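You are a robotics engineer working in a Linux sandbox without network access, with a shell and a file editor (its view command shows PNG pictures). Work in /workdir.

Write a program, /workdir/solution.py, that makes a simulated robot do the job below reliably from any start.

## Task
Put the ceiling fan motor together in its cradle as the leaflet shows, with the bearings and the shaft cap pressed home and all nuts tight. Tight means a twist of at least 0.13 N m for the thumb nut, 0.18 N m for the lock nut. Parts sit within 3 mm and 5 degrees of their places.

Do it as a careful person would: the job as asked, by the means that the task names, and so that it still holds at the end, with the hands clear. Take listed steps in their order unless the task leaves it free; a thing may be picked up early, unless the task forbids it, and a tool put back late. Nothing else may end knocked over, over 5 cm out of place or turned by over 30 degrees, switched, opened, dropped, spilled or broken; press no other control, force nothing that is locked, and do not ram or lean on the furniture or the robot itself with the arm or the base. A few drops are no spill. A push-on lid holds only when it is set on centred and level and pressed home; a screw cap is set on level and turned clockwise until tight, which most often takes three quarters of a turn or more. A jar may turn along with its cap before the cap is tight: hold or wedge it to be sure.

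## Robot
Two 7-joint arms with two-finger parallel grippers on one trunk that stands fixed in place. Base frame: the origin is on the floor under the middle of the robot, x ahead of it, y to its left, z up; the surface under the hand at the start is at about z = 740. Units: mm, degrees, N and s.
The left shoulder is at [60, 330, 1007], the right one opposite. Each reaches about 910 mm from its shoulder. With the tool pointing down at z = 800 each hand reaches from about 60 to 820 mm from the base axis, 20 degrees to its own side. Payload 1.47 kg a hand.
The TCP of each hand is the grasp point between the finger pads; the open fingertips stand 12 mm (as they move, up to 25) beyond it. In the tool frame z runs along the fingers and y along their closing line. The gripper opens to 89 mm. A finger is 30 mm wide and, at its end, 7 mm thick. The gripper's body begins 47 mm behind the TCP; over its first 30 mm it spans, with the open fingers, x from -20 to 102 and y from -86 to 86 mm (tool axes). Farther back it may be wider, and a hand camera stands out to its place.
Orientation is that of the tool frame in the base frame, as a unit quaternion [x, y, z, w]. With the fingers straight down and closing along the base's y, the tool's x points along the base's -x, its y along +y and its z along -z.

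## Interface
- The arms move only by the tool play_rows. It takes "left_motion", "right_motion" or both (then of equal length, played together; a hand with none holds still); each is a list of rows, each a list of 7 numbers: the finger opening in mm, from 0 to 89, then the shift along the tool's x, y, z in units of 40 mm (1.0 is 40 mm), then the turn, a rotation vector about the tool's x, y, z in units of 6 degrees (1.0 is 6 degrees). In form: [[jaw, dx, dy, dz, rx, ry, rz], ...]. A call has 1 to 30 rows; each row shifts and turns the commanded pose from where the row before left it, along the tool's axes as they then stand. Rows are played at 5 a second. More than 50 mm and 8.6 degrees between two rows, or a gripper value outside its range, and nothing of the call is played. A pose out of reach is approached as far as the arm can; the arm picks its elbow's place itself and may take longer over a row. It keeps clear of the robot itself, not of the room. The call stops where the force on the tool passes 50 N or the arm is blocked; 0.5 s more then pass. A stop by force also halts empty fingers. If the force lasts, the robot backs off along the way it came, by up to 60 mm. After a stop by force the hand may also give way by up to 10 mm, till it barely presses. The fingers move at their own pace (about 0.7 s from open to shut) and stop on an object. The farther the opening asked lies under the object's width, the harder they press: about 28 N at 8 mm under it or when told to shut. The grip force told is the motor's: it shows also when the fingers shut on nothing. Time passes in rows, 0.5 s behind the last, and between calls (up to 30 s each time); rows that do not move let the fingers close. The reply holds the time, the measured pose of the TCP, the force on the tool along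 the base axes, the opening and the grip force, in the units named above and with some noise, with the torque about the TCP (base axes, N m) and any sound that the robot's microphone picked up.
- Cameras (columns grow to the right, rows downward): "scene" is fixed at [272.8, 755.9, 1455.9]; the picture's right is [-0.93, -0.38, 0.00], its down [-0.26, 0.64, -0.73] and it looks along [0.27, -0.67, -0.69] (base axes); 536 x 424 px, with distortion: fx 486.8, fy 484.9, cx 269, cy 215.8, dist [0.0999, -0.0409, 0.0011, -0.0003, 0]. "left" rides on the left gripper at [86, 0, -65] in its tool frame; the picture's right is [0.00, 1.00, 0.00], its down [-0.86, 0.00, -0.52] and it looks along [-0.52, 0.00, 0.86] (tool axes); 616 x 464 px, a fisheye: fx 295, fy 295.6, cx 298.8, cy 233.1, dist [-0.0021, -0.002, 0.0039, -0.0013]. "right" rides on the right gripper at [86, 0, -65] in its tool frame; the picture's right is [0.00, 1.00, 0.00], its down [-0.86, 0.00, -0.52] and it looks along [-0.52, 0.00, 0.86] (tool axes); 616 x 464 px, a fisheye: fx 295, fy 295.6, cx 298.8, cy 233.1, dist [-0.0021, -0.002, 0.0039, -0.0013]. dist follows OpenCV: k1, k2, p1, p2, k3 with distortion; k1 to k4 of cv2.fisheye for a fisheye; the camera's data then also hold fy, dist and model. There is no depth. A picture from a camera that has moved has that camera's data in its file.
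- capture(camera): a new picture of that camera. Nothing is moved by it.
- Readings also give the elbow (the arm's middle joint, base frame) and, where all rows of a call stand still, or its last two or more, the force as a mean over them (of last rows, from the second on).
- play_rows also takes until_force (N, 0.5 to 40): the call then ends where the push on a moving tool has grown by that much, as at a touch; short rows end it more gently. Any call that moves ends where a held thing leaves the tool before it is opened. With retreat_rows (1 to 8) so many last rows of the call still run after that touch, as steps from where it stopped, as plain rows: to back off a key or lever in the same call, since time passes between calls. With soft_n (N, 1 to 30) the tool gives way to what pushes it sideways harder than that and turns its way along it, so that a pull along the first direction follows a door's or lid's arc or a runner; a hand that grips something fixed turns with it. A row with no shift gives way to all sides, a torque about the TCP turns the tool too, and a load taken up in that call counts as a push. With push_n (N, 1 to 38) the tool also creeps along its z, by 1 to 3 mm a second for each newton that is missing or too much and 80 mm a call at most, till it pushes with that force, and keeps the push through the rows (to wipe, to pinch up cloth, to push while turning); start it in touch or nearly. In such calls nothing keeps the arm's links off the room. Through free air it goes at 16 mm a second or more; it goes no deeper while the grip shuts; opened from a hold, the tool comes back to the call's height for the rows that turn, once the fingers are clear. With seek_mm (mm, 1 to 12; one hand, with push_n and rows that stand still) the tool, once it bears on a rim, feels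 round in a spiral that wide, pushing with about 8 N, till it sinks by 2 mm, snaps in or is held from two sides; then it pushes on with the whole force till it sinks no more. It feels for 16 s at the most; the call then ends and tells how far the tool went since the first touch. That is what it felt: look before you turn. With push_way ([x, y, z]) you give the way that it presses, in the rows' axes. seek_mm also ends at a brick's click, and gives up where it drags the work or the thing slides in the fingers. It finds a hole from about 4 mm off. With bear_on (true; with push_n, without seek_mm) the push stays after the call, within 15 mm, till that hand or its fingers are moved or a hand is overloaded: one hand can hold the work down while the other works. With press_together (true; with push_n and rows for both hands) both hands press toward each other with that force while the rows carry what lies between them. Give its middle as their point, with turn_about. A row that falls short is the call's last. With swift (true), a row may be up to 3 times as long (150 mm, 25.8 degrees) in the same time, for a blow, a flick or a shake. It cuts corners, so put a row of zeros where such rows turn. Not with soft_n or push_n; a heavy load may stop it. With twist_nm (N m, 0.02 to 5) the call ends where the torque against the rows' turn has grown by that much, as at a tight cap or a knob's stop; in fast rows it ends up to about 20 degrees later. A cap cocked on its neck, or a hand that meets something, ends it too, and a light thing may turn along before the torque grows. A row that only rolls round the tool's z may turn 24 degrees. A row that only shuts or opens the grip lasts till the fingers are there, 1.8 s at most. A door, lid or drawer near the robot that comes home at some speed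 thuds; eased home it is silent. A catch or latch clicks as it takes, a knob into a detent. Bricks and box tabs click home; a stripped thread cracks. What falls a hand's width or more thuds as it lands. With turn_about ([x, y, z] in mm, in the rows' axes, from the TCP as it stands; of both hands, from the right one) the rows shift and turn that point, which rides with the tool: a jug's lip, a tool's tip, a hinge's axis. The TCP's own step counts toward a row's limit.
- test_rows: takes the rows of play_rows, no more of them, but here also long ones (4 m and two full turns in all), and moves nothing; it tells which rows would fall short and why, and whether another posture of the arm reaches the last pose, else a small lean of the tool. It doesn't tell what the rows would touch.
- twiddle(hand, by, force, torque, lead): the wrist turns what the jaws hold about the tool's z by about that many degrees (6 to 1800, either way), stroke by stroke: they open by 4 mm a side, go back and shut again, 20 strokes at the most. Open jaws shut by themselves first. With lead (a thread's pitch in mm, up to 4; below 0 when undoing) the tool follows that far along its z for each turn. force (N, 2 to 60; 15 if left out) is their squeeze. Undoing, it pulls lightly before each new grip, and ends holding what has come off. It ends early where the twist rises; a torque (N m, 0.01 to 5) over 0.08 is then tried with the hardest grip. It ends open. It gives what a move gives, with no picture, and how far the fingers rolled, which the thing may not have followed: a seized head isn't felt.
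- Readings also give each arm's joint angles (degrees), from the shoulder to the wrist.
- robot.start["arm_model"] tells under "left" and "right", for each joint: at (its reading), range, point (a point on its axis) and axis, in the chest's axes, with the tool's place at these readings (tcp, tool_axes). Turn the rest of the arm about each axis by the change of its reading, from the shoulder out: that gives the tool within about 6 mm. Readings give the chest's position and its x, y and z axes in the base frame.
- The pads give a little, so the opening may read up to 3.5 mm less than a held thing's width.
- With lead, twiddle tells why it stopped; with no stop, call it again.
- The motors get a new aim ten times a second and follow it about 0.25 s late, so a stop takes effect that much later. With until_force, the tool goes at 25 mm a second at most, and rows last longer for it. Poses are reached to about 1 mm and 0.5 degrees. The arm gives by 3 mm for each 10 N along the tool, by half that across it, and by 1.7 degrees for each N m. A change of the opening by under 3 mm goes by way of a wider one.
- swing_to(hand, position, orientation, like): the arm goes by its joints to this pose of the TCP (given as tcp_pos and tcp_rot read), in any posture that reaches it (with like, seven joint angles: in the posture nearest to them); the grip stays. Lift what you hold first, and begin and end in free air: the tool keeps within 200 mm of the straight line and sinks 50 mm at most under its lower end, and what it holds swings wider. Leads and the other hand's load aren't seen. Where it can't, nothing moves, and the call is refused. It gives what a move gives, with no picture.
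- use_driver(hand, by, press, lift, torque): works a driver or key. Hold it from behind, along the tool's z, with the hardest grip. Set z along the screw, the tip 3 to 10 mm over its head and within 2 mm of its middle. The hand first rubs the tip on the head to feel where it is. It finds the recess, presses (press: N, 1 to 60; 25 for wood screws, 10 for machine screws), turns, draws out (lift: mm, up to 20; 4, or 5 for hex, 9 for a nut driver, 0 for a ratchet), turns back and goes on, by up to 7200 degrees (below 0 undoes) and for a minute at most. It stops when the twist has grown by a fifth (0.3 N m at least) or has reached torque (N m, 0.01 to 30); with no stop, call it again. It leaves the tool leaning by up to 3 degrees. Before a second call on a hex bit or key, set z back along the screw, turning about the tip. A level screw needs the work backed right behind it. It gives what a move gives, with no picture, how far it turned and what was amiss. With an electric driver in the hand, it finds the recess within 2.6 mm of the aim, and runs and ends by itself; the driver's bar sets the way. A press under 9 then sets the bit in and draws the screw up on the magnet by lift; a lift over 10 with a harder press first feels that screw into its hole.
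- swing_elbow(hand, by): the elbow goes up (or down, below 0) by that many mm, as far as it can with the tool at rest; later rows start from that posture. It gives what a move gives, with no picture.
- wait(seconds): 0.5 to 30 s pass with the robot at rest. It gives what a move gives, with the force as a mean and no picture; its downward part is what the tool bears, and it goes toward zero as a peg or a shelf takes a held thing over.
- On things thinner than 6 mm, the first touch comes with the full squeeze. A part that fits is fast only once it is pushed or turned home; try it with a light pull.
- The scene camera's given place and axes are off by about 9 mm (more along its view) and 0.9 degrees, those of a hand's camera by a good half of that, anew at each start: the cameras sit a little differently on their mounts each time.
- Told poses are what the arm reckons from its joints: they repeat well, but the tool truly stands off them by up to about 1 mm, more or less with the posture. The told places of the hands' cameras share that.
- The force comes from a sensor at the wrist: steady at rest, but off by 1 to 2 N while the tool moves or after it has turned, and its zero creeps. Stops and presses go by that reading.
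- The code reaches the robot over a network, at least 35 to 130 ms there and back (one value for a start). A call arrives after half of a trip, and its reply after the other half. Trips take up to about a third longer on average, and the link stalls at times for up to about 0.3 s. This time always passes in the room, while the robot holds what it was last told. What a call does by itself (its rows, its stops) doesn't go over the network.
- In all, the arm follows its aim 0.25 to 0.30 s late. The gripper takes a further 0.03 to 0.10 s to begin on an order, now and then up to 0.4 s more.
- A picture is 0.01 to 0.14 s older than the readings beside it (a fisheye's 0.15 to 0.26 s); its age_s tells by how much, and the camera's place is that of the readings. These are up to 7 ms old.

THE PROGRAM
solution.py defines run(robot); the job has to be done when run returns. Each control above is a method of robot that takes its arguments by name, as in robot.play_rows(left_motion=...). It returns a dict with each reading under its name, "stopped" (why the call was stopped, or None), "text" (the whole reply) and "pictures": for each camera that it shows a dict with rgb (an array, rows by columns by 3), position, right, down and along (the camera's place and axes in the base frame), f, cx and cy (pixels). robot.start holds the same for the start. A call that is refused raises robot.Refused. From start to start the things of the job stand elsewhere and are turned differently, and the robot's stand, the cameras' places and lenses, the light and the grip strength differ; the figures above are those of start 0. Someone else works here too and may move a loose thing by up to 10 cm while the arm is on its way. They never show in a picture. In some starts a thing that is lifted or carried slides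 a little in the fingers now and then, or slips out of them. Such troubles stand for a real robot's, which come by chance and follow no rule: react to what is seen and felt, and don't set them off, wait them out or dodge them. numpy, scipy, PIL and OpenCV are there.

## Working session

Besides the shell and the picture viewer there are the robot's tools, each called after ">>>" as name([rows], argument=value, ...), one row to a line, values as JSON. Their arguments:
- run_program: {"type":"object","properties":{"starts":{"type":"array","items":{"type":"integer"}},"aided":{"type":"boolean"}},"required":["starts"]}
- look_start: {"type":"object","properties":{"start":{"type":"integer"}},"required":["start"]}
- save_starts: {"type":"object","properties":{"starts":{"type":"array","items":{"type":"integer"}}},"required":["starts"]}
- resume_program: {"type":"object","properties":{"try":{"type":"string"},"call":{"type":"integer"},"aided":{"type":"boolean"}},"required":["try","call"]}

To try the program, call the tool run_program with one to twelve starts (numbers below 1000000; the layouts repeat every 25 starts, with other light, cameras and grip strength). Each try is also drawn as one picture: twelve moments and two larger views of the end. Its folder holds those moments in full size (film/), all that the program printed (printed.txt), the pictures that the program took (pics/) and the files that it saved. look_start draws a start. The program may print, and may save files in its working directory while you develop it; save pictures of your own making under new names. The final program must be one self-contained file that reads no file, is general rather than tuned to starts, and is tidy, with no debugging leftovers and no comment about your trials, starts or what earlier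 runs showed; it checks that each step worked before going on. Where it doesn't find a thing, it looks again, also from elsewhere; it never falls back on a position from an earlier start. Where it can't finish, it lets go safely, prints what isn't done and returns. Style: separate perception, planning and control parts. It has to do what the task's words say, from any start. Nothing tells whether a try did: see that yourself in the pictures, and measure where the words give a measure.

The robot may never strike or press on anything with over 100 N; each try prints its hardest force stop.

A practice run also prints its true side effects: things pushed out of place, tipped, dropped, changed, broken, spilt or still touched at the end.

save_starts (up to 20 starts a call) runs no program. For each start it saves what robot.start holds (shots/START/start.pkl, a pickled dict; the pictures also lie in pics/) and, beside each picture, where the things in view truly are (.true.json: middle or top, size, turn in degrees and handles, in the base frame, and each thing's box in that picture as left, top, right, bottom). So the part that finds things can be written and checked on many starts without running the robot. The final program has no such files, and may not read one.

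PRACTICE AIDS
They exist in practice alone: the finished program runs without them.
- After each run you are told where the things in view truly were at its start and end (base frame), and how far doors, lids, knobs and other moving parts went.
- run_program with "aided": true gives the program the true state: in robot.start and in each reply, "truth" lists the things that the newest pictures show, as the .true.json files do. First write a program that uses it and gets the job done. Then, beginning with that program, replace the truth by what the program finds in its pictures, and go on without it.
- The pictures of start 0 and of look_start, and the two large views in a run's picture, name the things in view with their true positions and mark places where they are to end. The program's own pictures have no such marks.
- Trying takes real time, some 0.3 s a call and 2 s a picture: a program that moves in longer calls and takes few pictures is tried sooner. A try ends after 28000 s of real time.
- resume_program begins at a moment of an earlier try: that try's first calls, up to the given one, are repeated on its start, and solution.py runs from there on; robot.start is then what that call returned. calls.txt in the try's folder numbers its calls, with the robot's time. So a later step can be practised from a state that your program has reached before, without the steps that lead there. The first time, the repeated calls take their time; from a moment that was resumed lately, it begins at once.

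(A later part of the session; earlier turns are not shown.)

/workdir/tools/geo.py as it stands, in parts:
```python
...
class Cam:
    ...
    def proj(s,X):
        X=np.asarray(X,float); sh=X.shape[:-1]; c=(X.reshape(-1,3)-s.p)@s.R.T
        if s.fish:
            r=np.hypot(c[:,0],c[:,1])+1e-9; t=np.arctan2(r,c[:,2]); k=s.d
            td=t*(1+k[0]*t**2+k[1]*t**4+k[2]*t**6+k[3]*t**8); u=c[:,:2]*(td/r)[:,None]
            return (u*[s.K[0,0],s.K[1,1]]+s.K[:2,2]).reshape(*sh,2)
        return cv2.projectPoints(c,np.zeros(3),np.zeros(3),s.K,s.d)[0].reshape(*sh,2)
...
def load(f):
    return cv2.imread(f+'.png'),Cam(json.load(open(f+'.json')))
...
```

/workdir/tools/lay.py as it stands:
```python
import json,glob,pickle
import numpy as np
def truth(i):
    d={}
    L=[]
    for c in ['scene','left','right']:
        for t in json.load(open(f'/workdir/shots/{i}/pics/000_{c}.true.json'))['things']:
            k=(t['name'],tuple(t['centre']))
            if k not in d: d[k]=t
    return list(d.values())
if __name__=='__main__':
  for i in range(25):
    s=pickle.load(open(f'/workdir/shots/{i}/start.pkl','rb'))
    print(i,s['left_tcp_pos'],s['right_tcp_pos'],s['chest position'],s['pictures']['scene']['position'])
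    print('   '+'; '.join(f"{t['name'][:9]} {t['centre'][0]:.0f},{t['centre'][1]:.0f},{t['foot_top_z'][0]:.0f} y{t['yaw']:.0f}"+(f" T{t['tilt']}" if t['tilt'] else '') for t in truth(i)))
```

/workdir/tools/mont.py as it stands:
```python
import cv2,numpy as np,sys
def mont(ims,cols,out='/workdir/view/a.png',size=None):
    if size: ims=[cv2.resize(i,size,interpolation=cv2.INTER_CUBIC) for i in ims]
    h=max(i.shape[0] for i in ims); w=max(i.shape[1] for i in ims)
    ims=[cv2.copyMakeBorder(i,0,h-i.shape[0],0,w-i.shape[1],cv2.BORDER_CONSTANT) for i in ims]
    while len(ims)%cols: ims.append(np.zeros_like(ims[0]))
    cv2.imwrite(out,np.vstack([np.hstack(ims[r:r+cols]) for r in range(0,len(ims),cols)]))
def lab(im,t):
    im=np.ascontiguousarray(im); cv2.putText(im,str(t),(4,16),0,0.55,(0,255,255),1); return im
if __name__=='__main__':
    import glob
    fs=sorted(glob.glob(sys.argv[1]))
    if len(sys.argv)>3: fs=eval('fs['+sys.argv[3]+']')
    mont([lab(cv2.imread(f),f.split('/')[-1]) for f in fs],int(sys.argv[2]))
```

View /workdir/view/a.png

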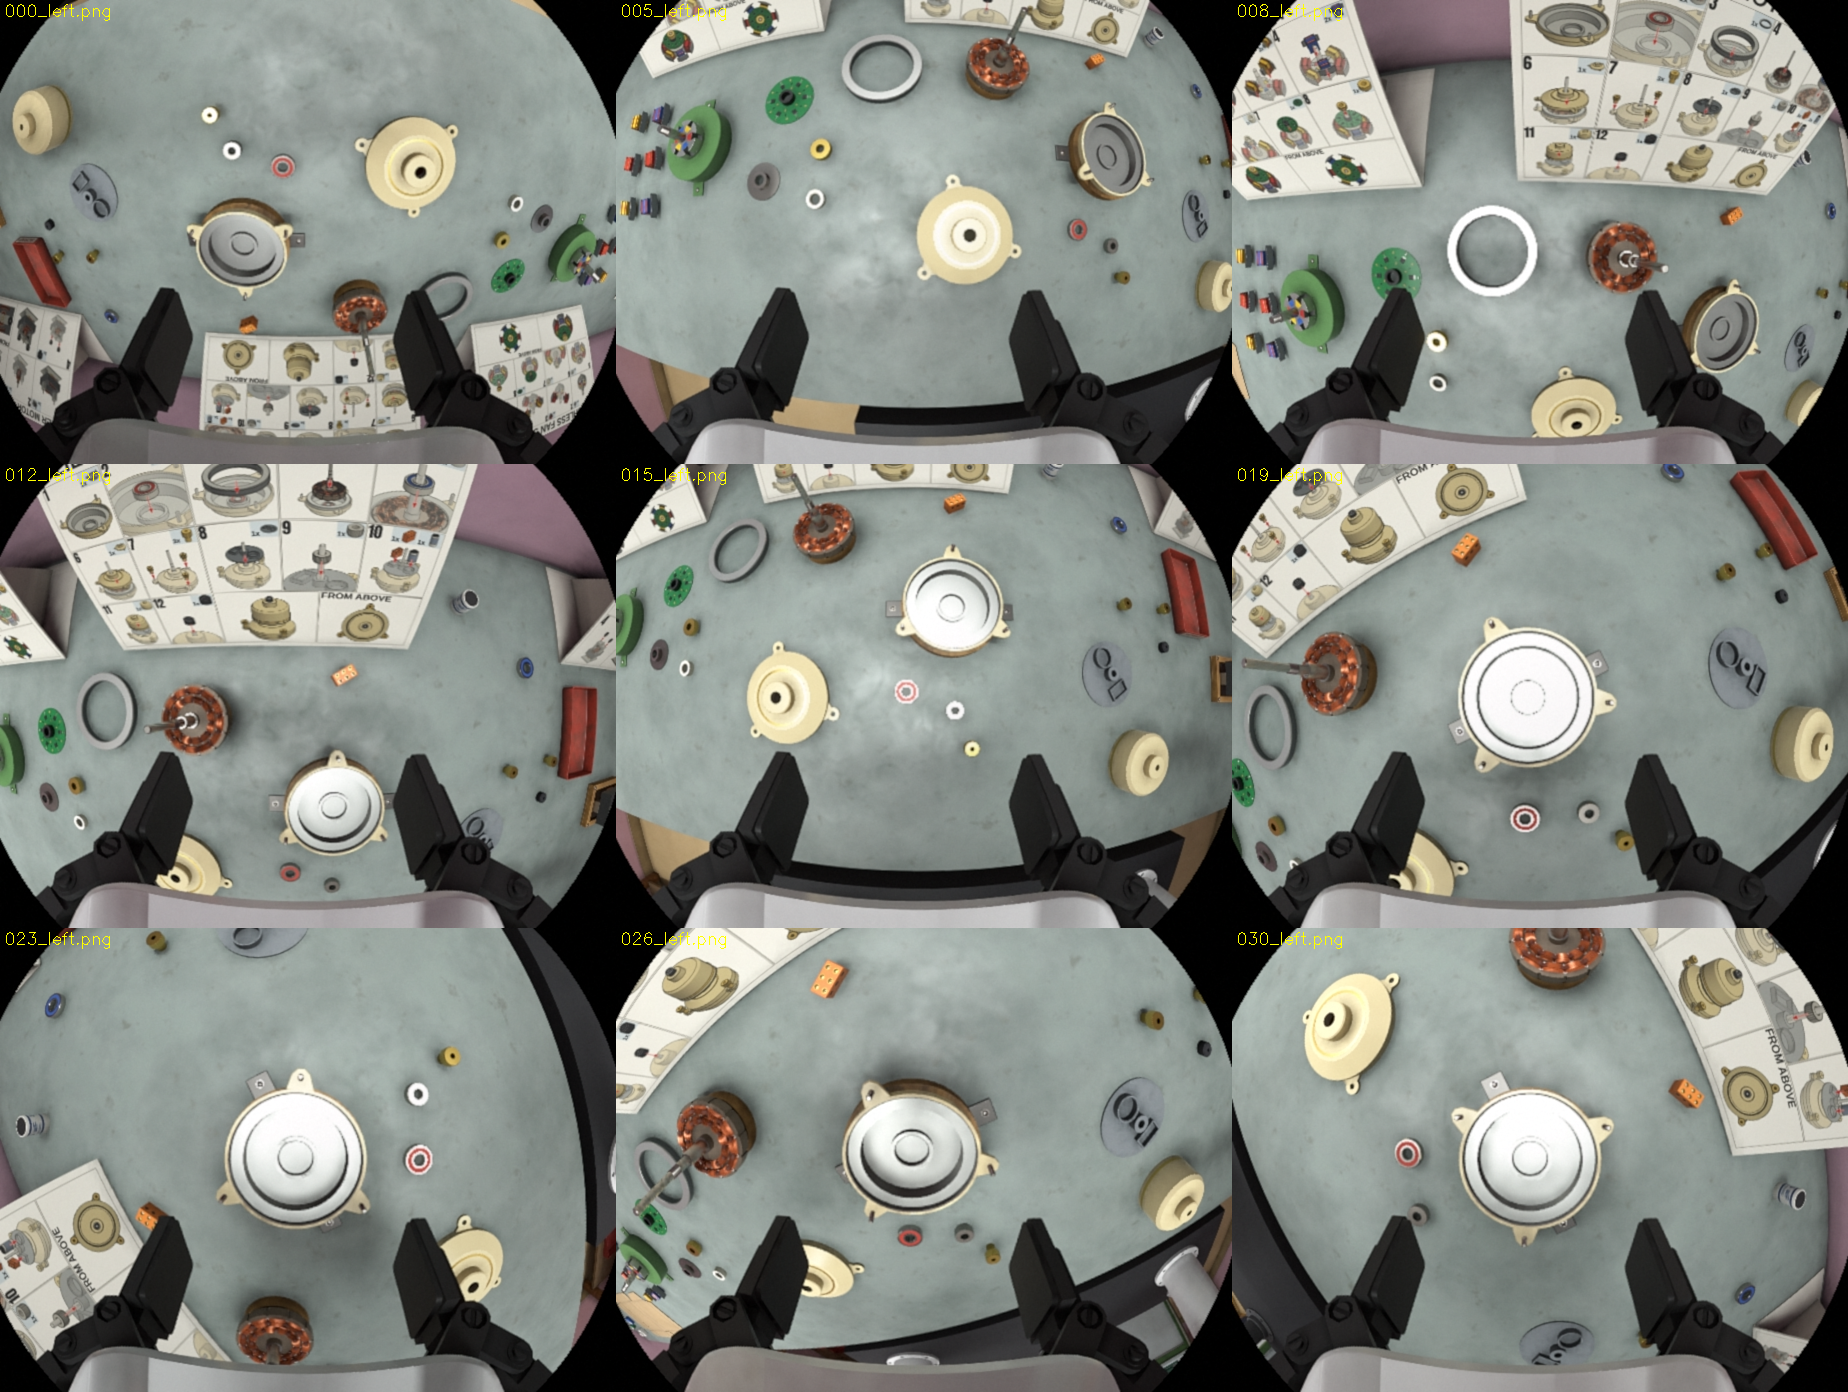

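```bash
mkdir -p /workdir/src && cd /workdir/src && cat > 00_head.py <<'EOF'
"""Assembles the ceiling fan motor in its cradle, in the order of the leaflet.

Lengths are in mm, angles in degrees, forces in N. A pose is a 4 x 4 matrix in the base frame.
The file runs from the models over perception, planning and control to the task itself.
"""
from dataclasses import dataclass, field

import cv2
import numpy as np
from scipy import ndimage

X, Y, Z = np.eye(3)
TABLE = 740.0


# ======================================================================================
# Geometry
# ======================================================================================

def frame(position=(0, 0, 0), rotation=np.eye(3)):
    pose = np.eye(4)
    pose[:3, :3], pose[:3, 3] = rotation, position
    return pose


def rotation(vector):
    """The rotation matrix of a rotation vector in degrees."""
    return cv2.Rodrigues(np.radians(np.asarray(vector, float)))[0]


def rotation_vector(matrix):
    return Rotation.from_matrix(matrix[:3, :3]).as_rotvec(degrees=True)


def upright(x, y, z, yaw=0.0):
    return frame((x, y, z), rotation(Z * yaw))


def inverse(pose):
    return frame(-pose[:3, 3] @ pose[:3, :3], pose[:3, :3].T)


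def transform(pose, points):
    return np.asarray(points, float) @ pose[:3, :3].T + pose[:3, 3]


def shifted(pose, offset):
    return frame(offset) @ pose


def turned(pose, vector, pivot):
    """The pose turned by a rotation vector about a point, both in the base frame."""
    matrix = rotation(vector)
    return frame(pivot - matrix @ pivot, matrix) @ pose


def place_of(pose):
    return pose[:3, 3].copy()


def bearing(vector):
    return float(np.degrees(np.arctan2(vector[1], vector[0])))


def heading(angle):
    return np.array([np.cos(np.radians(angle)), np.sin(np.radians(angle)), 0.0])


def yaw_of(pose):
    return bearing(pose[:3, 0])


def tilt_of(pose):
    return float(np.degrees(np.arccos(np.clip(pose[2, 2], -1, 1))))


def wrap(angle, period=360.0):
    return (angle + period / 2) % period - period / 2


def span(a, b):
    """The level distance between two points."""
    return float(np.hypot(a[0] - b[0], a[1] - b[1]))


def unit(vectors):
    return vectors / (np.linalg.norm(vectors, axis=-1, keepdims=True) + 1e-12)
EOF
sed -i 's/^from scipy import ndimage/from scipy import ndimage\nfrom scipy.spatial.transform import Rotation/' 00_head.py
cd /workdir; for d in runs/00[4-9]* runs/01* runs/02[01]*; do echo $d $(ls $d/pics/*.png | grep -v 000_ | wc -l); done; python3 -c "
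import sys; sys.path.insert(0,'tools')
import lay
for t in lay.truth(0): print(t['name'],t['centre'],t['yaw'],t['foot_top_z'])
"
```

```text
runs/004_start0 22
runs/005_start0 19
runs/006_start0 13
runs/007_start0 29
runs/008_start0 28
runs/009_start0 23
runs/010_start0 18
runs/011_start0 13
runs/012_start0 3
runs/013_start0 8
runs/014_start0 8
runs/015_start0 14
runs/016_start0 0
runs/017_start0 14
runs/018_start0 21
runs/019_start0 11
runs/020_start0 13
runs/021_start0 41
rotor ring [711.0, 403.0, 748.0] -102.0 [740.0, 756.0]
wound fan stator [725.0, 140.0, 825.0] -90.0 [750.0, 900.0]
top cover [420.0, 312.0, 760.0] 12.0 [740.0, 780.0]
capacitor carrier [548.0, -84.0, 748.0] -87.0 [740.0, 756.0]
round capacitor [763.0, -196.0, 762.0] -70.0 [740.0, 785.0]
terminal block [709.0, -244.0, 752.0] 94.0 [740.0, 764.0]
canopy [589.0, -246.0, 774.0] -95.0 [740.0, 809.0]
thumb nut [462.0, 43.0, 752.0] 96.0 [740.0, 765.0]
thumb nut [477.0, 139.0, 752.0] 152.0 [740.0, 765.0]
thumb nut [463.0, -92.0, 752.0] 140.0 [740.0, 765.0]
red bearing [416.0, 85.0, 745.0] -180.0 [740.0, 750.0]
blue bearing [703.0, -126.0, 745.0] 5.0 [740.0, 751.0]
lock nut [432.0, -272.0, 747.0] -127.0 [740.0, 754.0]
shaft cap [718.0, -49.0, 747.0] -34.0 [740.0, 754.0]
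bottom cover [591.0, 70.0, 771.0] -90.0 [748.0, 794.0]
black knob nut [502.0, -520.0, 858.0] -90.0 [848.0, 868.0]ls: cannot access 'runs/016_start0/pics/*.png': No such file or directory
```

```bash
cd /workdir; cat > /tmp/crops.py <<'EOF'
import sys,glob; sys.path.insert(0,'tools')
from geo import *; from mont import *; import lay
fs=[f[:-4] for d in ('004','005','006') for f in sorted(glob.glob(f'runs/{d}_start0/pics/*.png')) if 'scene' not in f]
C={f:Cam(json.load(open(f+'.json'))) for f in fs}
ims=[]; seen=set()
for t in lay.truth(0):
    if t['name'] in seen or t['name'].startswith('black'): continue
    seen.add(t['name']); P=np.array(t['centre']); L=[]
    for f,c in C.items():
        uv=c.proj(P); d=P-c.p
        if abs(uv[0]-300)<170 and 40<uv[1]<330: L.append((np.linalg.norm(d),np.degrees(np.arccos(-d[2]/np.linalg.norm(d))),f,uv))
    L.sort(key=lambda a:a[0])
    for sel in ([l for l in L if l[1]>24][:1] or L[:1]):
        d,a,f,uv=sel; h=max(t['size'])*0.7*295/d+6; s=200/h
        im=cv2.warpAffine(cv2.imread(f+'.png'),np.array([[s,0,200-s*uv[0]],[0,s,200-s*uv[1]]]),(400,400),flags=cv2.INTER_CUBIC)
        ims.append(lab(im,f"{t['name'][:9]} {f[5:8]}/{f.split('/')[-1]} d{d:.0f} a{a:.0f}"))
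mont(ims,5,size=(360,360))
EOF
python3 /tmp/crops.py
```

```text
(no output)
```

View /workdir/view/a.png

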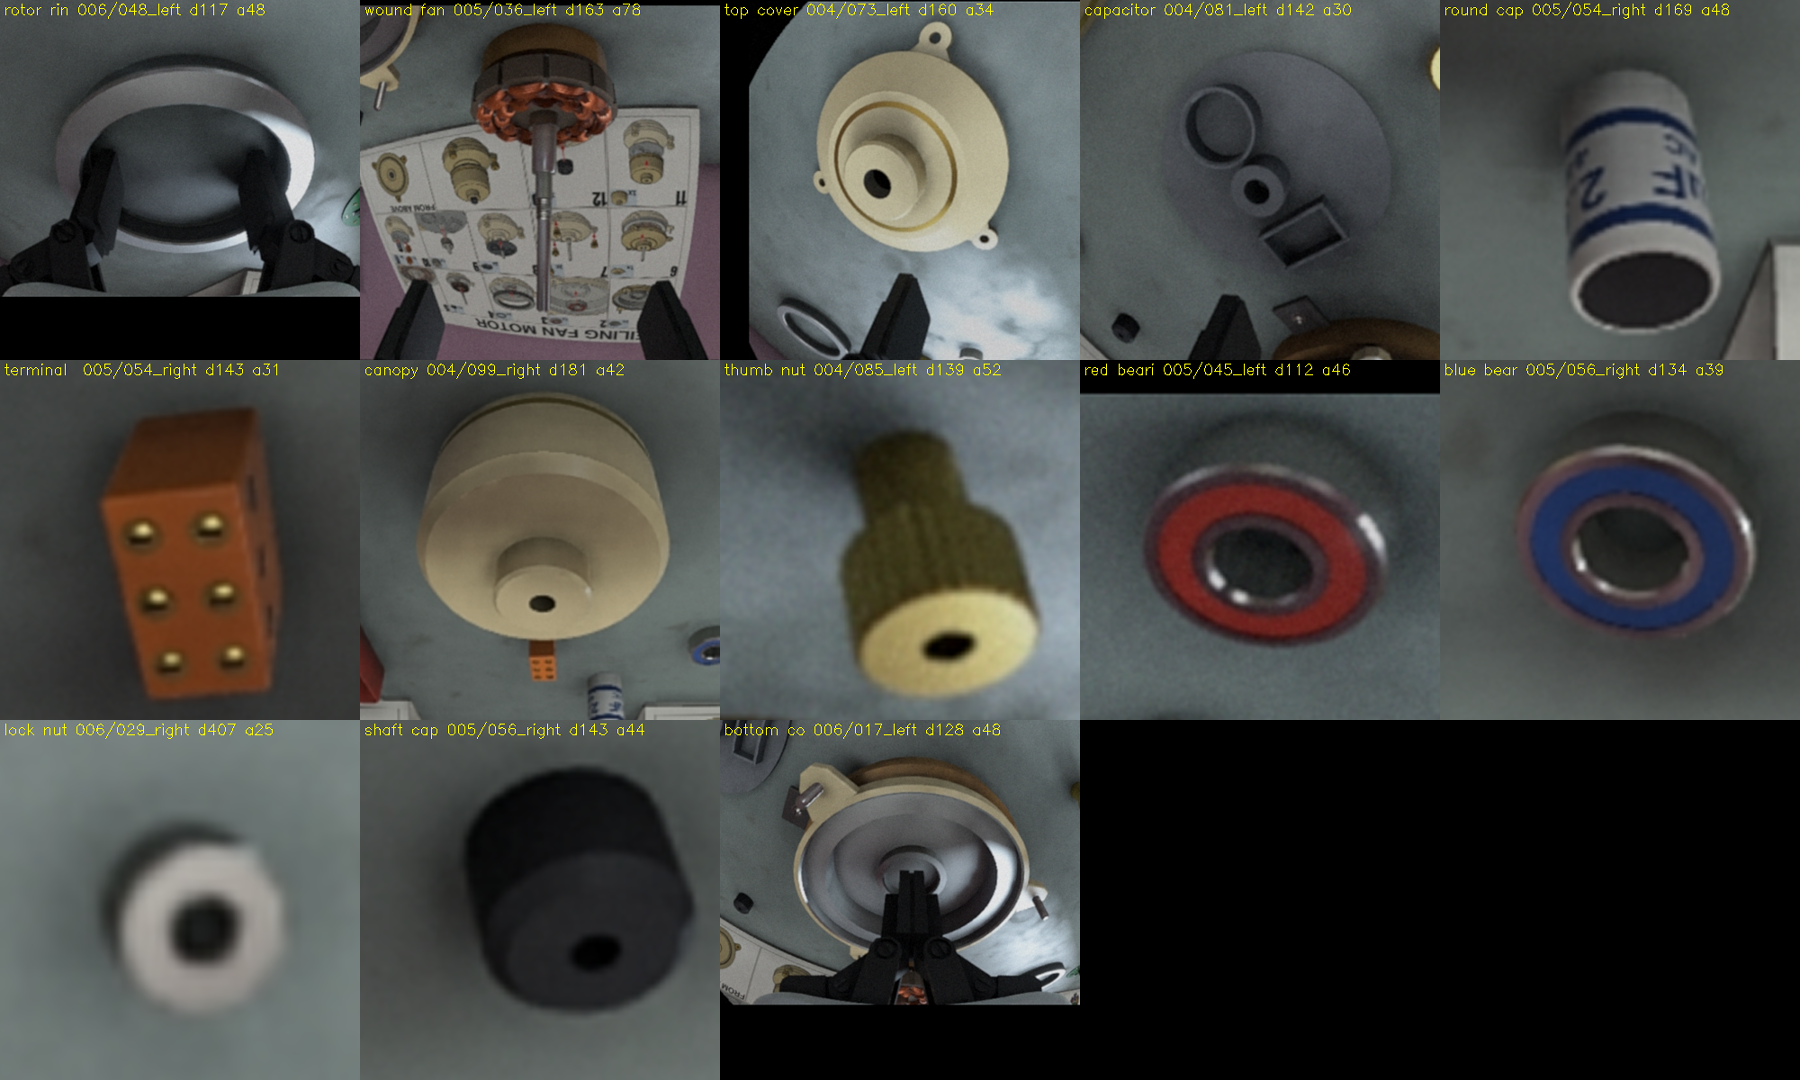

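```bash
cd /workdir/src && cat > 10_models.py <<'EOF'


# ======================================================================================
# Models: the shapes of the parts and of the hand
# ======================================================================================

def circle_points(radius, z, centre=(0, 0), pitch=2.5):
    """Points on a level circle, and its tangents there."""
    angles = np.linspace(0, 2 * np.pi, int(np.clip(2 * np.pi * radius / pitch, 20, 100)), endpoint=False)
    cos, sin, zero = np.cos(angles), np.sin(angles), np.zeros_like(angles)
    return np.c_[centre[0] + radius * cos, centre[1] + radius * sin, z + zero], np.c_[-sin, cos, zero]


def line_points(a, b, pitch=2.0):
    a, b = np.array(a, float), np.array(b, float)
    count = max(2, int(np.linalg.norm(b - a) / pitch))
    return a + np.outer((np.arange(count) + 0.5) / count, b - a), np.tile(unit(b - a), (count, 1))


@dataclass
class Tube:
    """An upright tube. rims names those that show as edges: top, bore, foot, and the side's outline."""
    bore: float
    radius: float
    low: float
    high: float
    at: tuple = (0.0, 0.0)
    rims: str = "top bore foot side"

    def edges(self):
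        circles = (("top", self.radius, self.high), ("bore", self.bore, self.high), ("foot", self.radius, self.low))
        return [circle_points(r, z, self.at) for name, r, z in circles if name in self.rims and r > 0]

    def outline(self, eye):
        distance = span(eye, self.at)
        if "side" not in self.rims or distance < 1.5 * self.radius:
            return []
        middle, half = bearing(eye[:2] - self.at), np.degrees(np.arccos(self.radius / distance))
        feet = [self.radius * heading(middle + sign * half) + (*self.at, 0) for sign in (-1, 1)]
        return [line_points(foot + self.low * Z, foot + self.high * Z) for foot in feet]

    def hides(self, points, rays, slack):
        ends = (np.array([[self.low + slack], [self.high - slack]]) - points[:, 2]) / rays[:, 2]
        first, last = np.maximum(ends.min(0), 0), np.minimum(ends.max(0), 1)
        start, way = points[:, :2] - self.at, rays[:, :2]
        nearest = np.clip(-(start * way).sum(1) / (way * way).sum(1), first, last)
        inner, *outer = (np.linalg.norm(start + t[:, None] * way, axis=1) for t in (nearest, first, last))
        in_wall = np.maximum(*outer) > self.bore + slack if self.bore else True
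        return (first < last) & (inner < self.radius - slack) & in_wall


@dataclass
class Box:
    """A box along the axes. rims names the edges that show: those of the top and the upright ones."""
    low: tuple
    high: tuple
    rims: str = "top side"

    def edges(self):
        (x0, y0, z0), (x1, y1, z1) = self.low, self.high
        corners = [(x0, y0), (x1, y0), (x1, y1), (x0, y1)]
        top = [line_points((*corners[i - 1], z1), (*corners[i], z1)) for i in range(4)]
        sides = [line_points((*corner, z0), (*corner, z1)) for corner in corners]
        return top * ("top" in self.rims) + sides * ("side" in self.rims)

    def outline(self, eye):
        return []

    def hides(self, points, rays, slack):
        ends = np.array([np.add(self.low, slack) - points, np.subtract(self.high, slack) - points]) / rays
        return np.maximum(ends.min(0).max(1), 0) < np.minimum(ends.max(0).min(1), 1)


class Shape:
    """Solids, further edges drawn on them, and rings (radius, z, colour) of what they look like."""

    def __init__(self, *solids, marks=(), paint=()):
        self.solids, self.paint = solids, paint
        self.fixed = [edge for solid in solids for edge in solid.edges()] + list(marks)

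    def edges(self, eye):
        pieces = self.fixed + [line for solid in self.solids for line in solid.outline(eye)]
        return np.vstack([piece[0] for piece in pieces]), np.vstack([piece[1] for piece in pieces])

    def hides(self, points, eye, slack):
        rays = eye - points + 1e-6
        return np.any([solid.hides(points, rays, slack) for solid in self.solids], axis=0)


def rings(*pairs):
    return [circle_points(radius, z) for radius, z in pairs]


def rectangle(x0, x1, y0, y1, z):
    return Box((x0, y0, z), (x1, y1, z), "top").edges()


LUG_RADIUS = 75.0
LUGS = [tuple(LUG_RADIUS * heading(angle)[:2]) for angle in (0, 120, 240)]
HOLDER_RADIUS = 28.3

BASE_SHAPE = Shape(
    Tube(61, 64.5, 18, 29.5, rims="top bore"), Tube(49, 61, 4, 22, rims="bore"), Tube(16.3, 21, 4, 10.5, rims="top bore"),
    *[Tube(0, 2.5, 30, 46, at, "top side") for at in LUGS],
    marks=[line_points(transform(upright(0, 0, 0, a), (65, 13 * s, 29.5)), transform(upright(0, 0, 0, a), (82, 6 * s, 29.5)))
           for a in (0, 120, 240) for s in (-1, 1)],
    paint=[(62.8, 29.5, "cream"), (35, 4, "steel")])
RED_SHAPE = Shape(Tube(6.2, 16, 0, 10), marks=rings((8.8, 10), (13, 10)), paint=[(10.9, 10, "red")])
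RING_SHAPE = Shape(Tube(47.2, 60, 0, 16), paint=[(53.5, 16, "steel")])
STATOR_SHAPE = Shape(
    Tube(0, 46, 12, 30, rims="top foot side"), Tube(0, 7.5, 32, 68, rims="top side"), Tube(0, 5, 68, 96, rims="side"),
    Tube(0, 4, 96, 150, rims="top side"), paint=[(32, 36, "copper")])
BLUE_SHAPE = Shape(Tube(7.65, 17.5, 0, 11), marks=rings((9.5, 11), (15, 11)), paint=[(12.3, 11, "blue")])
COVER_SHAPE = Shape(
    Tube(0, 64, 0, 12, rims="top"), Tube(0, 52, 12, 18, rims=""), Tube(0, 40, 18, 25, rims=""), Tube(7.65, 21, 25, 40),
    *[Tube(3.2, 9, 0, 5, at, "top bore") for at in LUGS], marks=rings((35.8, 25), (38.7, 25)),
    paint=[(14, 40, "cream"), (30, 25, "cream"), (52, 19, "cream")])
THUMB_SHAPE = Shape(Tube(0, 6, 0, 12, rims="foot side"), Tube(2.5, 9.5, 12, 25),
                    paint=[(6, 25, "brass"), (9.5, 18, "brass")])
CARRIER_SHAPE = Shape(
    Tube(0, 52, 0, 3, rims="top"), Tube(5.4, 11, 3, 16), Tube(14.2, 16, 3, 13, (-HOLDER_RADIUS, 0), "top bore foot"),
    marks=rectangle(19.7, 36.9, -15.75, 15.75, 11) + rectangle(18.1, 38.5, -17.35, 17.35, 11),
    paint=[(48, 3, "slate")])
LOCK_SHAPE = Shape(Tube(5, 12, 0, 14), paint=[(8.5, 14, "steel")])
TERMINAL_SHAPE = Shape(Box((-8, -15, 0), (8, 15, 24)), paint=[(6, 24, "orange")])
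CAPACITOR_SHAPE = Shape(Tube(0, 13.5, 0, 45), marks=rings((12, 45), (13.5, 36), (13.5, 12)),
                        paint=[(7, 45, "black")])
CANOPY_SHAPE = Shape(Tube(0, 50.5, 0, 48, rims="top foot side"), Tube(0, 46, 48, 53, rims="top"), Tube(4.6, 18, 53, 69),
                     paint=[(11, 69, "cream"), (32, 53, "cream"), (50.5, 28, "cream")])
CAP_SHAPE = Shape(Tube(0, 10, 0, 14), paint=[(6, 14, "black"), (10, 7, "black")])


def fingertip(opening):
    """How far the fingertips stand beyond the TCP; they swing on an arc as they open."""
    return np.sqrt(56.0 ** 2 - ((opening - 17) / 2) ** 2) - 30.9


def hand_shape(opening):
    """What of the hand its own camera sees, in the tool frame."""
    tip, half = fingertip(opening), opening / 2
    boxes = [Box((-45, -60, -120), (40, 60, -47), "")]
    for inner, outer, near, far in ((half, half + 9, tip - 22, tip), (half, half + 16, tip - 42, tip - 22),
                                    (0.45 * half, half + 42, -60, tip - 42)):
        boxes += [Box((-16, low, near), (16, high, far), "") for low, high in ((inner, outer), (-outer, -inner))]
    return Shape(*boxes)
EOF
cat > 20_view.py <<'EOF'


# ======================================================================================
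# Perception: pictures, and fitting shapes to their edges
# ======================================================================================

@dataclass
class Body:
    """A shape at a pose."""
    shape: Shape
    pose: np.ndarray

    def hides(self, points, eye, slack=0.4):
        back = inverse(self.pose)
        return self.shape.hides(transform(back, points), transform(back, eye), slack)


def sample(image, pixels):
    """Bilinear samples of an image at an array of (column, row) of any shape."""
    flat = np.asarray(pixels, np.float32).reshape(-1, 2)
    padded = np.resize(flat, (-(-len(flat) // 1000), 1000, 2))
    values = cv2.remap(image, padded, None, cv2.INTER_LINEAR, borderMode=cv2.BORDER_REPLICATE)
    return values.reshape(-1, *image.shape[2:])[:len(flat)].reshape(*pixels.shape[:-1], *image.shape[2:])


def edge_field(tone, floor):
    """The direction of the edges as (cos, sin) of the doubled angle; its length nears 1 at a clear edge."""
    dx, dy = (cv2.Scharr(tone, cv2.CV_32F, *order, scale=1 / 32) for order in ((1, 0), (0, 1)))
    xx, yy, xy = (cv2.GaussianBlur((a * b).sum(2), (0, 0), 0.7) for a, b in ((dx, dx), (dy, dy), (dx, dy)))
    return np.dstack([xx - yy, 2 * xy]) / (xx + yy + floor ** 2)[..., None]


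class View:
    """A picture of a hand's camera with its lens, its pose and the hand that shows in it."""

    def __init__(self, picture, mount, hand):
        self.told = frame(picture["position"], np.array([picture["right"], picture["down"], picture["along"]]).T)
        self.focal = np.array([picture["f"], picture["fy"]])
        self.centre = np.array([picture["cx"], picture["cy"]])
        self.lens = np.array(picture["dist"], float)
        self.hand, self.mount = hand, mount
        rgb = np.asarray(picture["rgb"], np.float32)
        self.size = np.array(rgb.shape[1::-1])
        self.tone = cv2.GaussianBlur(np.sqrt(rgb + 8), (0, 0), 0.8)
        coarse = np.dstack(np.meshgrid(np.arange(2, self.size[0], 4), np.arange(2, self.size[1], 4)))
        rays = self.rays(coarse)
        free = ~hand.hides(self.eye + 500 * rays.reshape(-1, 3), self.eye, -3.0).reshape(coarse.shape[:2])
        free &= np.linalg.norm((coarse - self.centre) / self.focal, axis=2) < 1.07
        self.free = cv2.resize(free.astype(np.float32), None, fx=4, fy=4, interpolation=cv2.INTER_NEAREST)
        ground = self.eye + rays * ((TABLE - self.eye[2]) / np.minimum(rays[..., 2:], -0.05))
        on_table = coarse[free & (abs(ground[..., 0] - 540) < 240) & (abs(ground[..., 1]) < 600)]
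        on_table = on_table if len(on_table) > 200 else coarse[free]
        logs = np.log(cv2.GaussianBlur(rgb, (0, 0), 0.7) + 6)
        red, green, blue = np.moveaxis(logs - np.median(sample(logs, on_table), axis=0), 2, 0)
        self.colour = np.dstack([red - green, blue - green, green]).astype(np.float32)
        steps = np.linalg.norm(sample(self.tone, on_table + (1, 0)) - sample(self.tone, on_table - (1, 0)), axis=1) / 2
        self.grain = max(0.02, float(np.median(steps)))
        self.field = edge_field(self.tone, 3.5 * self.grain)

    @property
    def pose(self):
        return self.told @ self.mount

    @property
    def eye(self):
        return place_of(self.pose)

    def project(self, points):
        local = transform(inverse(self.pose), points)
        radius = np.hypot(local[..., 0], local[..., 1]) + 1e-9
        angle = np.minimum(np.arctan2(radius, local[..., 2]), 1.4)
        bent = angle * np.polyval([*self.lens[::-1], 1], angle * angle)
        return local[..., :2] * (bent / radius)[..., None] * self.focal + self.centre

    def rays(self, pixels):
        flat = (pixels - self.centre) / self.focal
        bent = angle = np.linalg.norm(flat, axis=-1, keepdims=True) + 1e-9
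        for _ in range(3):
            angle = bent / np.polyval([*self.lens[::-1], 1], angle * angle)
        return np.concatenate([flat / bent * np.sin(angle), np.cos(angle)], axis=-1) @ self.pose[:3, :3].T

    def frames(self, pixels):
        return ((pixels > 3) & (pixels < self.size - 4)).all(-1) & (
            np.linalg.norm((pixels - self.centre) / self.focal, axis=-1) < 1.07)

    def shows(self, points, bodies=()):
        """Which of the points are in the picture and hidden neither by the hand nor by the bodies."""
        seen = self.frames(self.project(points)) & ~self.hand.hides(points, self.eye, -1.0)
        for body in bodies:
            seen &= ~body.hides(points, self.eye)
        return seen

    def edges(self, body, others=()):
        """The points of a body's edges that show, and the edges' normals in the picture."""
        points, tangents = body.shape.edges(transform(inverse(body.pose), self.eye))
        points, tangents = transform(body.pose, points), tangents @ body.pose[:3, :3].T
        seen = self.shows(points, [body, *others])
        points, tangents = points[seen], tangents[seen]
        along = unit(self.project(points + 0.1 * tangents) - self.project(points))
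        return points, along[:, ::-1] * (1, -1)

    def agreement(self, points, normals):
        """From -1 to 1: how well the picture's edges run as these would. Leading axes are alternatives."""
        doubled = np.c_[normals[:, 0] ** 2 - normals[:, 1] ** 2, 2 * normals[:, 0] * normals[:, 1]]
        pixels = self.project(points)
        return (sample(self.field, pixels) * doubled).sum(-1) * self.frames(pixels)

    def measure(self, body, others, reach):
        """Edge points of a body, their pixel gradients, their distances to the picture's edges, and weights."""
        points, normals = self.edges(body, others)
        if len(points) == 0:
            return points, points, np.zeros(0), np.zeros(0)
        pixels = self.project(points)
        steps = np.arange(-reach - 0.75, reach + 0.76, 0.25)
        profile = sample(self.tone, pixels[:, None] + steps[:, None] * normals[:, None])
        slope, steps = np.linalg.norm(profile[:, 4:] - profile[:, :-4], axis=2), steps[2:-2]
        peaks = (slope[:, 1:-1] >= slope[:, :-2]) & (slope[:, 1:-1] > slope[:, 2:])
        merit = peaks * np.sqrt(slope[:, 1:-1]) * np.exp(-0.5 * (steps[1:-1] / reach) ** 2)
        rows, best = np.arange(len(points)), merit.argmax(1) + 1
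        before, peak, after = (slope[rows, best + k] for k in (-1, 0, 1))
        offsets = steps[best] + 0.125 * (after - before) / np.maximum(2 * peak - before - after, 1e-6)
        weights = np.clip(self.agreement(self.eye + self.rays(pixels + offsets[:, None] * normals), normals), 0, 1)
        gradients = np.stack([((self.project(points + 0.1 * axis) - pixels) * normals).sum(1) / 0.1
                              for axis in np.eye(3)], axis=1)
        found = merit.max(1) > 0
        return points[found], gradients[found], offsets[found], weights[found] ** 2


def slide(direction, spread):
    """A freedom of a fit: a shift along a direction, expected to be about spread mm."""
    return np.r_[np.asarray(direction, float) * spread, 0, 0, 0]


def swivel(axis, spread):
    """A freedom of a fit: a turn about an axis, expected to be about spread degrees."""
    return np.r_[0, 0, 0, np.asarray(axis, float) * spread]


def displaced(pose, twist, pivot):
    return shifted(turned(pose, twist[3:], pivot), twist[:3])


def sensitivity(points, gradients, freedoms, pivot):
    return np.c_[gradients, np.radians(np.cross(points - pivot, gradients))] @ freedoms.T


def robust_step(jacobian, offsets, weights, so_far, scale):
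    """The step of the parameters that meets most of the edges, each parameter being held to 0 by a unit prior."""
    step = np.zeros(len(so_far))
    for width in scale * np.array([3, 2, 1.5, 1, 1, 1]):
        trust = weights / (1 + ((offsets - jacobian @ step) / width) ** 2)
        weighted = jacobian.T * trust
        step = np.linalg.solve(weighted @ jacobian + np.eye(len(step)), weighted @ offsets - so_far)
    return step


def fit(body, views, freedoms, others=(), reaches=(3, 2, 1.5, 1.5), pivot=None):
    """The body moved within its freedoms so that its edges lie on those of the pictures."""
    freedoms, start = np.array(freedoms), body.pose
    pivot = place_of(start) if pivot is None else pivot
    amounts = np.zeros(len(freedoms))
    for reach in reaches:
        points, gradients, offsets, weights = map(np.concatenate, zip(*(v.measure(body, others, reach) for v in views)))
        moved_pivot = pivot + (amounts @ freedoms)[:3]
        amounts += robust_step(sensitivity(points, gradients, freedoms, moved_pivot), offsets, weights, amounts, reach / 4)
        body = Body(body.shape, displaced(start, amounts @ freedoms, pivot))
    return body


def support(body, views, others=()):
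    """The mean agreement of the body's edges with the pictures; 0 where too little of it shows."""
    values = [view.agreement(*edges) for view in views if len((edges := view.edges(body, others))[0])]
    return float(sum(v.sum() for v in values) / (sum(map(len, values)) + 5))


def sweep(body, views, offsets, others=()):
    """The body at the one of the given shifts where its edges agree best, and that agreement."""
    total, count = np.zeros(len(offsets)), 5
    for view in views:
        points, normals = view.edges(body, others)
        keep = slice(None, None, 1 + len(points) // 160)
        if len(points):
            total += view.agreement(points[keep] + offsets[:, None], normals[keep]).sum(1)
            count += len(points[keep])
    return Body(body.shape, shifted(body.pose, offsets[total.argmax()])), float(total.max() / count)


def grid(reach, pitch, axes=(X, Y)):
    ticks = np.arange(-round(reach / pitch), round(reach / pitch) + 1) * pitch
    return np.stack(np.meshgrid(*[ticks] * len(axes)), -1).reshape(-1, len(axes)) @ np.array(axes)


def best_yaw(body, views, angles, others=()):
    choices = [Body(body.shape, body.pose @ upright(0, 0, 0, angle)) for angle in angles]
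    return max(choices, key=lambda choice: support(choice, views, others))


def calibrate(views, body):
    """Corrects the mount that the views of one camera share, from a body of known height seen in all."""
    own = np.array([slide(X, 10), slide(Y, 10), swivel(Z, 5)])
    spreads = [slide(axis, 4) for axis in np.eye(3)] + [swivel(axis, 0.7) for axis in np.eye(3)]
    amounts, start, mount = np.zeros(9), body.pose, views[0].mount
    aims = [fit(sweep(body, [view], grid(12, 1.0))[0], [view], own) for view in views]
    for reach in (None, None, 3, 2, 1.5, 1.5):
        blocks = []
        for view, aim in zip(views, aims):
            points, gradients, offsets, weights = view.measure(body if reach else aim, (), reach or 1.5)
            if not reach:
                moved = transform(body.pose @ inverse(aim.pose), points)
                offsets, points = offsets + ((points - moved) * gradients).sum(1), moved
            camera = np.array(spreads) @ np.kron(np.eye(2), view.pose[:3, :3].T)
            blocks.append((np.c_[sensitivity(points, gradients, own, place_of(body.pose)),
                                 -sensitivity(points, gradients, camera, view.eye)], offsets, weights))
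        amounts += robust_step(*map(np.concatenate, zip(*blocks)), amounts, reach / 4 if reach else 2.0)
        body = Body(body.shape, displaced(start, amounts[:3] @ own, place_of(start)))
        mount[:] = displaced(np.eye(4), amounts[3:] @ spreads, np.zeros(3))
        aims = [fit(sweep(aim, [view], grid(10, 1.0))[0], [view], own) for view, aim in zip(views, aims)] if not reach else aims
    return body
EOF
cat > /workdir/tools/off.py <<'EOF'
"""offline helpers: loads the src files into this namespace"""
import glob,json,os,sys,time,pickle
sys.path.insert(0,'/workdir/tools')
for f in sorted(glob.glob('/workdir/src/[0-9]*.py')): exec(compile(open(f).read(),f,'exec'))
from mont import mont,lab
import lay
np.set_printoptions(suppress=True,linewidth=200,precision=2)
CAM=frame((86,0,-65),np.array([[0,1,0],[-.8563,0,-.5165],[-.5165,0,.8563]]).T)
def pic(f):
    p=json.load(open(f+'.json')); p['rgb']=cv2.imread(f+'.png')[...,::-1]; return p
def view(f,mount=None,opening=89):
    p=pic(f); told=frame(p['position'],np.array([p['right'],p['down'],p['along']]).T)
    v=View(p,np.eye(4) if mount is None else mount,Body(hand_shape(opening),told@inverse(CAM))); v.f=f; return v
def files(run,side='*'):
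    return [f[:-4] for f in sorted(glob.glob(f'/workdir/runs/{run}/pics/*_{side}.png')) if 'scene' not in f and '/000_' not in f]
def overlay(v,bodies,others=(),size=400,gamma=0.75,pad=0.6,col=(0,255,0)):
    P=np.vstack([v.project(v.edges(b,[o for o in [*others,*bodies] if o is not b])[0]) for b in bodies]); im=cv2.imread(v.f+'.png')
    if len(P)==0: return cv2.resize(im,(size,size))
    m=(P.min(0)+P.max(0))/2; h=(P.max(0)-P.min(0)).max()*pad+6; s=size/2/h
    T=np.array([[s,0,size/2-s*m[0]],[0,s,size/2-s*m[1]]]); im=cv2.warpAffine(im,T,(size,size),flags=cv2.INTER_CUBIC)
    im=np.clip(255*(im/255.)**gamma,0,255).astype(np.uint8)
    for q in P: cv2.circle(im,tuple(np.int32((T@np.r_[q,1])*16)),14,col,-1,cv2.LINE_AA,4)
    return im
SH={'rotor ring':RING_SHAPE,'wound fan stator':STATOR_SHAPE,'top cover':COVER_SHAPE,'capacitor carrier':CARRIER_SHAPE,'round capacitor':CAPACITOR_SHAPE,'terminal block':TERMINAL_SHAPE,'canopy':CANOPY_SHAPE,'thumb nut':THUMB_SHAPE,'red bearing':RED_SHAPE,'blue bearing':BLUE_SHAPE,'lock nut':LOCK_SHAPE,'shaft cap':CAP_SHAPE,'bottom cover':BASE_SHAPE}
def true_body(t):
    c=np.array(t['centre']); y=t['yaw']; n=t['name']
    if n in('bottom cover','top cover'): y=y+90; c=c-9.5*heading(y)
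    if n=='capacitor carrier': y=y+180
    return Body(SH[n],upright(c[0],c[1],t['foot_top_z'][0],y))
def truth(n):
    T={(t['name'],tuple(t['centre'])):t for t in lay.truth(n%25)}
    for f in glob.glob('/workdir/runs/023_start*/truth.json'):
        if int(f.split('start')[1].split('/')[0])%25==n%25: T.update({(t['name'],tuple(t['centre'])):t for t in json.load(open(f))})
    return [t for t in T.values() if t['name'] in SH]
EOF
cd /workdir; cat > /tmp/t1.py <<'EOF'
import sys; sys.path.insert(0,'/workdir/tools')
from off import *
ims=[]
for n in range(112,120):
    T=truth(n); b=[true_body(t) for t in T if t['name']=='bottom cover']
    if not b: print(n,'no cover'); continue
    for side in('left','right'):
        t0=time.time(); m=np.eye(4); V=[view(f,m) for f in files(f'023_start{n}',side)]; t1=time.time()
        B=calibrate(V[4:],b[0]); print(n,side,place_of(B.pose)-place_of(b[0].pose),round(yaw_of(B.pose),2),place_of(m),rotation_vector(m),[round(support(B,[v]),2) for v in V],round(V[0].grain,3),'%.2f %.2f'%(t1-t0,time.time()-t1))
        if n==112 and side=='left':
            ims+=[overlay(v,[B],size=460) for v in V[4:]]
            for v in V[:2]: im=cv2.imread(v.f+'.png'); im[v.free==0,1]=120; ims.append(cv2.resize(im,(460,346)))
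            ims.append(cv2.resize(np.uint8(np.dstack([np.linalg.norm(V[3].field,axis=2)]*3)*255),(460,346)))
mont(ims,4)
EOF
python3 /tmp/t1.py
```

```text
112 left [ 1.21 -0.63  0.  ] -0.36 [ 1.9  -3.15 -4.29] [-0.69  0.12 -0.04] [0.57, 0.6, 0.66, 0.57, 0.68, 0.72, 0.72, 0.72] 0.048 0.53 0.43
112 right [ 0.75 -0.73  0.  ] -0.52 [ 2.38 -1.87  1.43] [-0.82 -0.2   0.26] [0.57, 0.62, 0.52, 0.62, 0.68, 0.68, 0.72, 0.69] 0.062 0.58 0.41
113 left [ 1.1  -0.49  0.  ] 0.24 [ 9.71 -5.84 -0.12] [-0.75 -0.74 -1.01] [0.37, 0.59, 0.61, 0.47, 0.73, 0.75, 0.7, 0.72] 0.059 0.46 0.41
113 right [ 0.53 -1.49  0.  ] 0.37 [  3.87  -2.51 -10.94] [ 0.13  0.01 -0.28] [0.5, 0.56, 0.51, 0.61, 0.7, 0.69, 0.69, 0.66] 0.056 0.46 0.41
114 left [0.16 0.75 0.  ] -0.09 [ 2.35 -1.5   2.85] [-0.97  0.41  0.06] [0.59, 0.6, 0.65, 0.6, 0.69, 0.68, 0.7, 0.71] 0.05 0.43 0.41
114 right [1.34 0.17 0.  ] 0.3 [ 0.54 -3.7  -7.2 ] [-0.36  0.22  0.07] [0.53, 0.54, 0.53, 0.58, 0.67, 0.62, 0.7, 0.62] 0.063 0.46 0.43
115 left [0.41 1.11 0.  ] -0.87 [-5.16 -0.09  6.83] [-0.94  0.31  0.29] [0.42, 0.45, 0.6, 0.6, 0.7, 0.71, 0.73, 0.73] 0.051 0.46 0.41
115 right [0.64 0.51 0.  ] 0.43 [-1.01  2.17  3.23] [-0.56  0.06  0.01] [0.58, 0.58, 0.54, 0.62, 0.69, 0.68, 0.73, 0.65] 0.052 0.43 0.43
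116 left [ 0.03 -1.16  0.  ] -0.42 [-4.82  1.1   4.47] [-0.87  0.35  0.48] [0.51, 0.48, 0.65, 0.61, 0.74, 0.76, 0.72, 0.74] 0.049 0.45 0.43
116 right [0.46 0.78 0.  ] 0.3 [ 1.99 -3.25 -5.87] [ 0.28  0.09 -0.12] [0.53, 0.62, 0.53, 0.63, 0.72, 0.7, 0.67, 0.67] 0.05 0.45 0.41
117 left [0.31 1.29 0.  ] 0.5 [ 1.07  0.63 -3.49] [-0.88  0.39  0.07] [0.51, 0.51, 0.59, 0.48, 0.63, 0.64, 0.66, 0.67] 0.073 0.46 0.42
117 right [0.8 0.4 0. ] -0.05 [-3.    3.83 -2.49] [-0.8  -0.21  0.09] [0.63, 0.65, 0.64, 0.6, 0.64, 0.62, 0.68, 0.63] 0.058 0.44 0.41
118 left [ 0.43 -0.96  0.  ] 0.47 [0.52 5.75 1.83] [ 1.45 -0.99 -0.73] [0.54, 0.49, 0.67, 0.52, 0.79, 0.76, 0.72, 0.76] 0.048 0.45 0.42
118 right [-0.05 -0.32  0.  ] 0.56 [-3.3  -1.97 -2.39] [-0.74 -0.11 -0.13] [0.49, 0.5, 0.5, 0.52, 0.71, 0.69, 0.72, 0.67] 0.071 0.44 0.42
119 left [-0.55  1.02  0.  ] 0.16 [-2.88 -1.11 -3.25] [-1.01  0.49  0.32] [0.65, 0.59, 0.62, 0.67, 0.72, 0.71, 0.71, 0.73] 0.044 0.43 0.40
119 right [0.79 0.62 0.  ] -0.33 [  2.37  -4.06 -10.66] [-0.14 -0.19  0.12] [0.66, 0.7, 0.63, 0.68, 0.71, 0.7, 0.7, 0.68] 0.054 0.44 0.40
```

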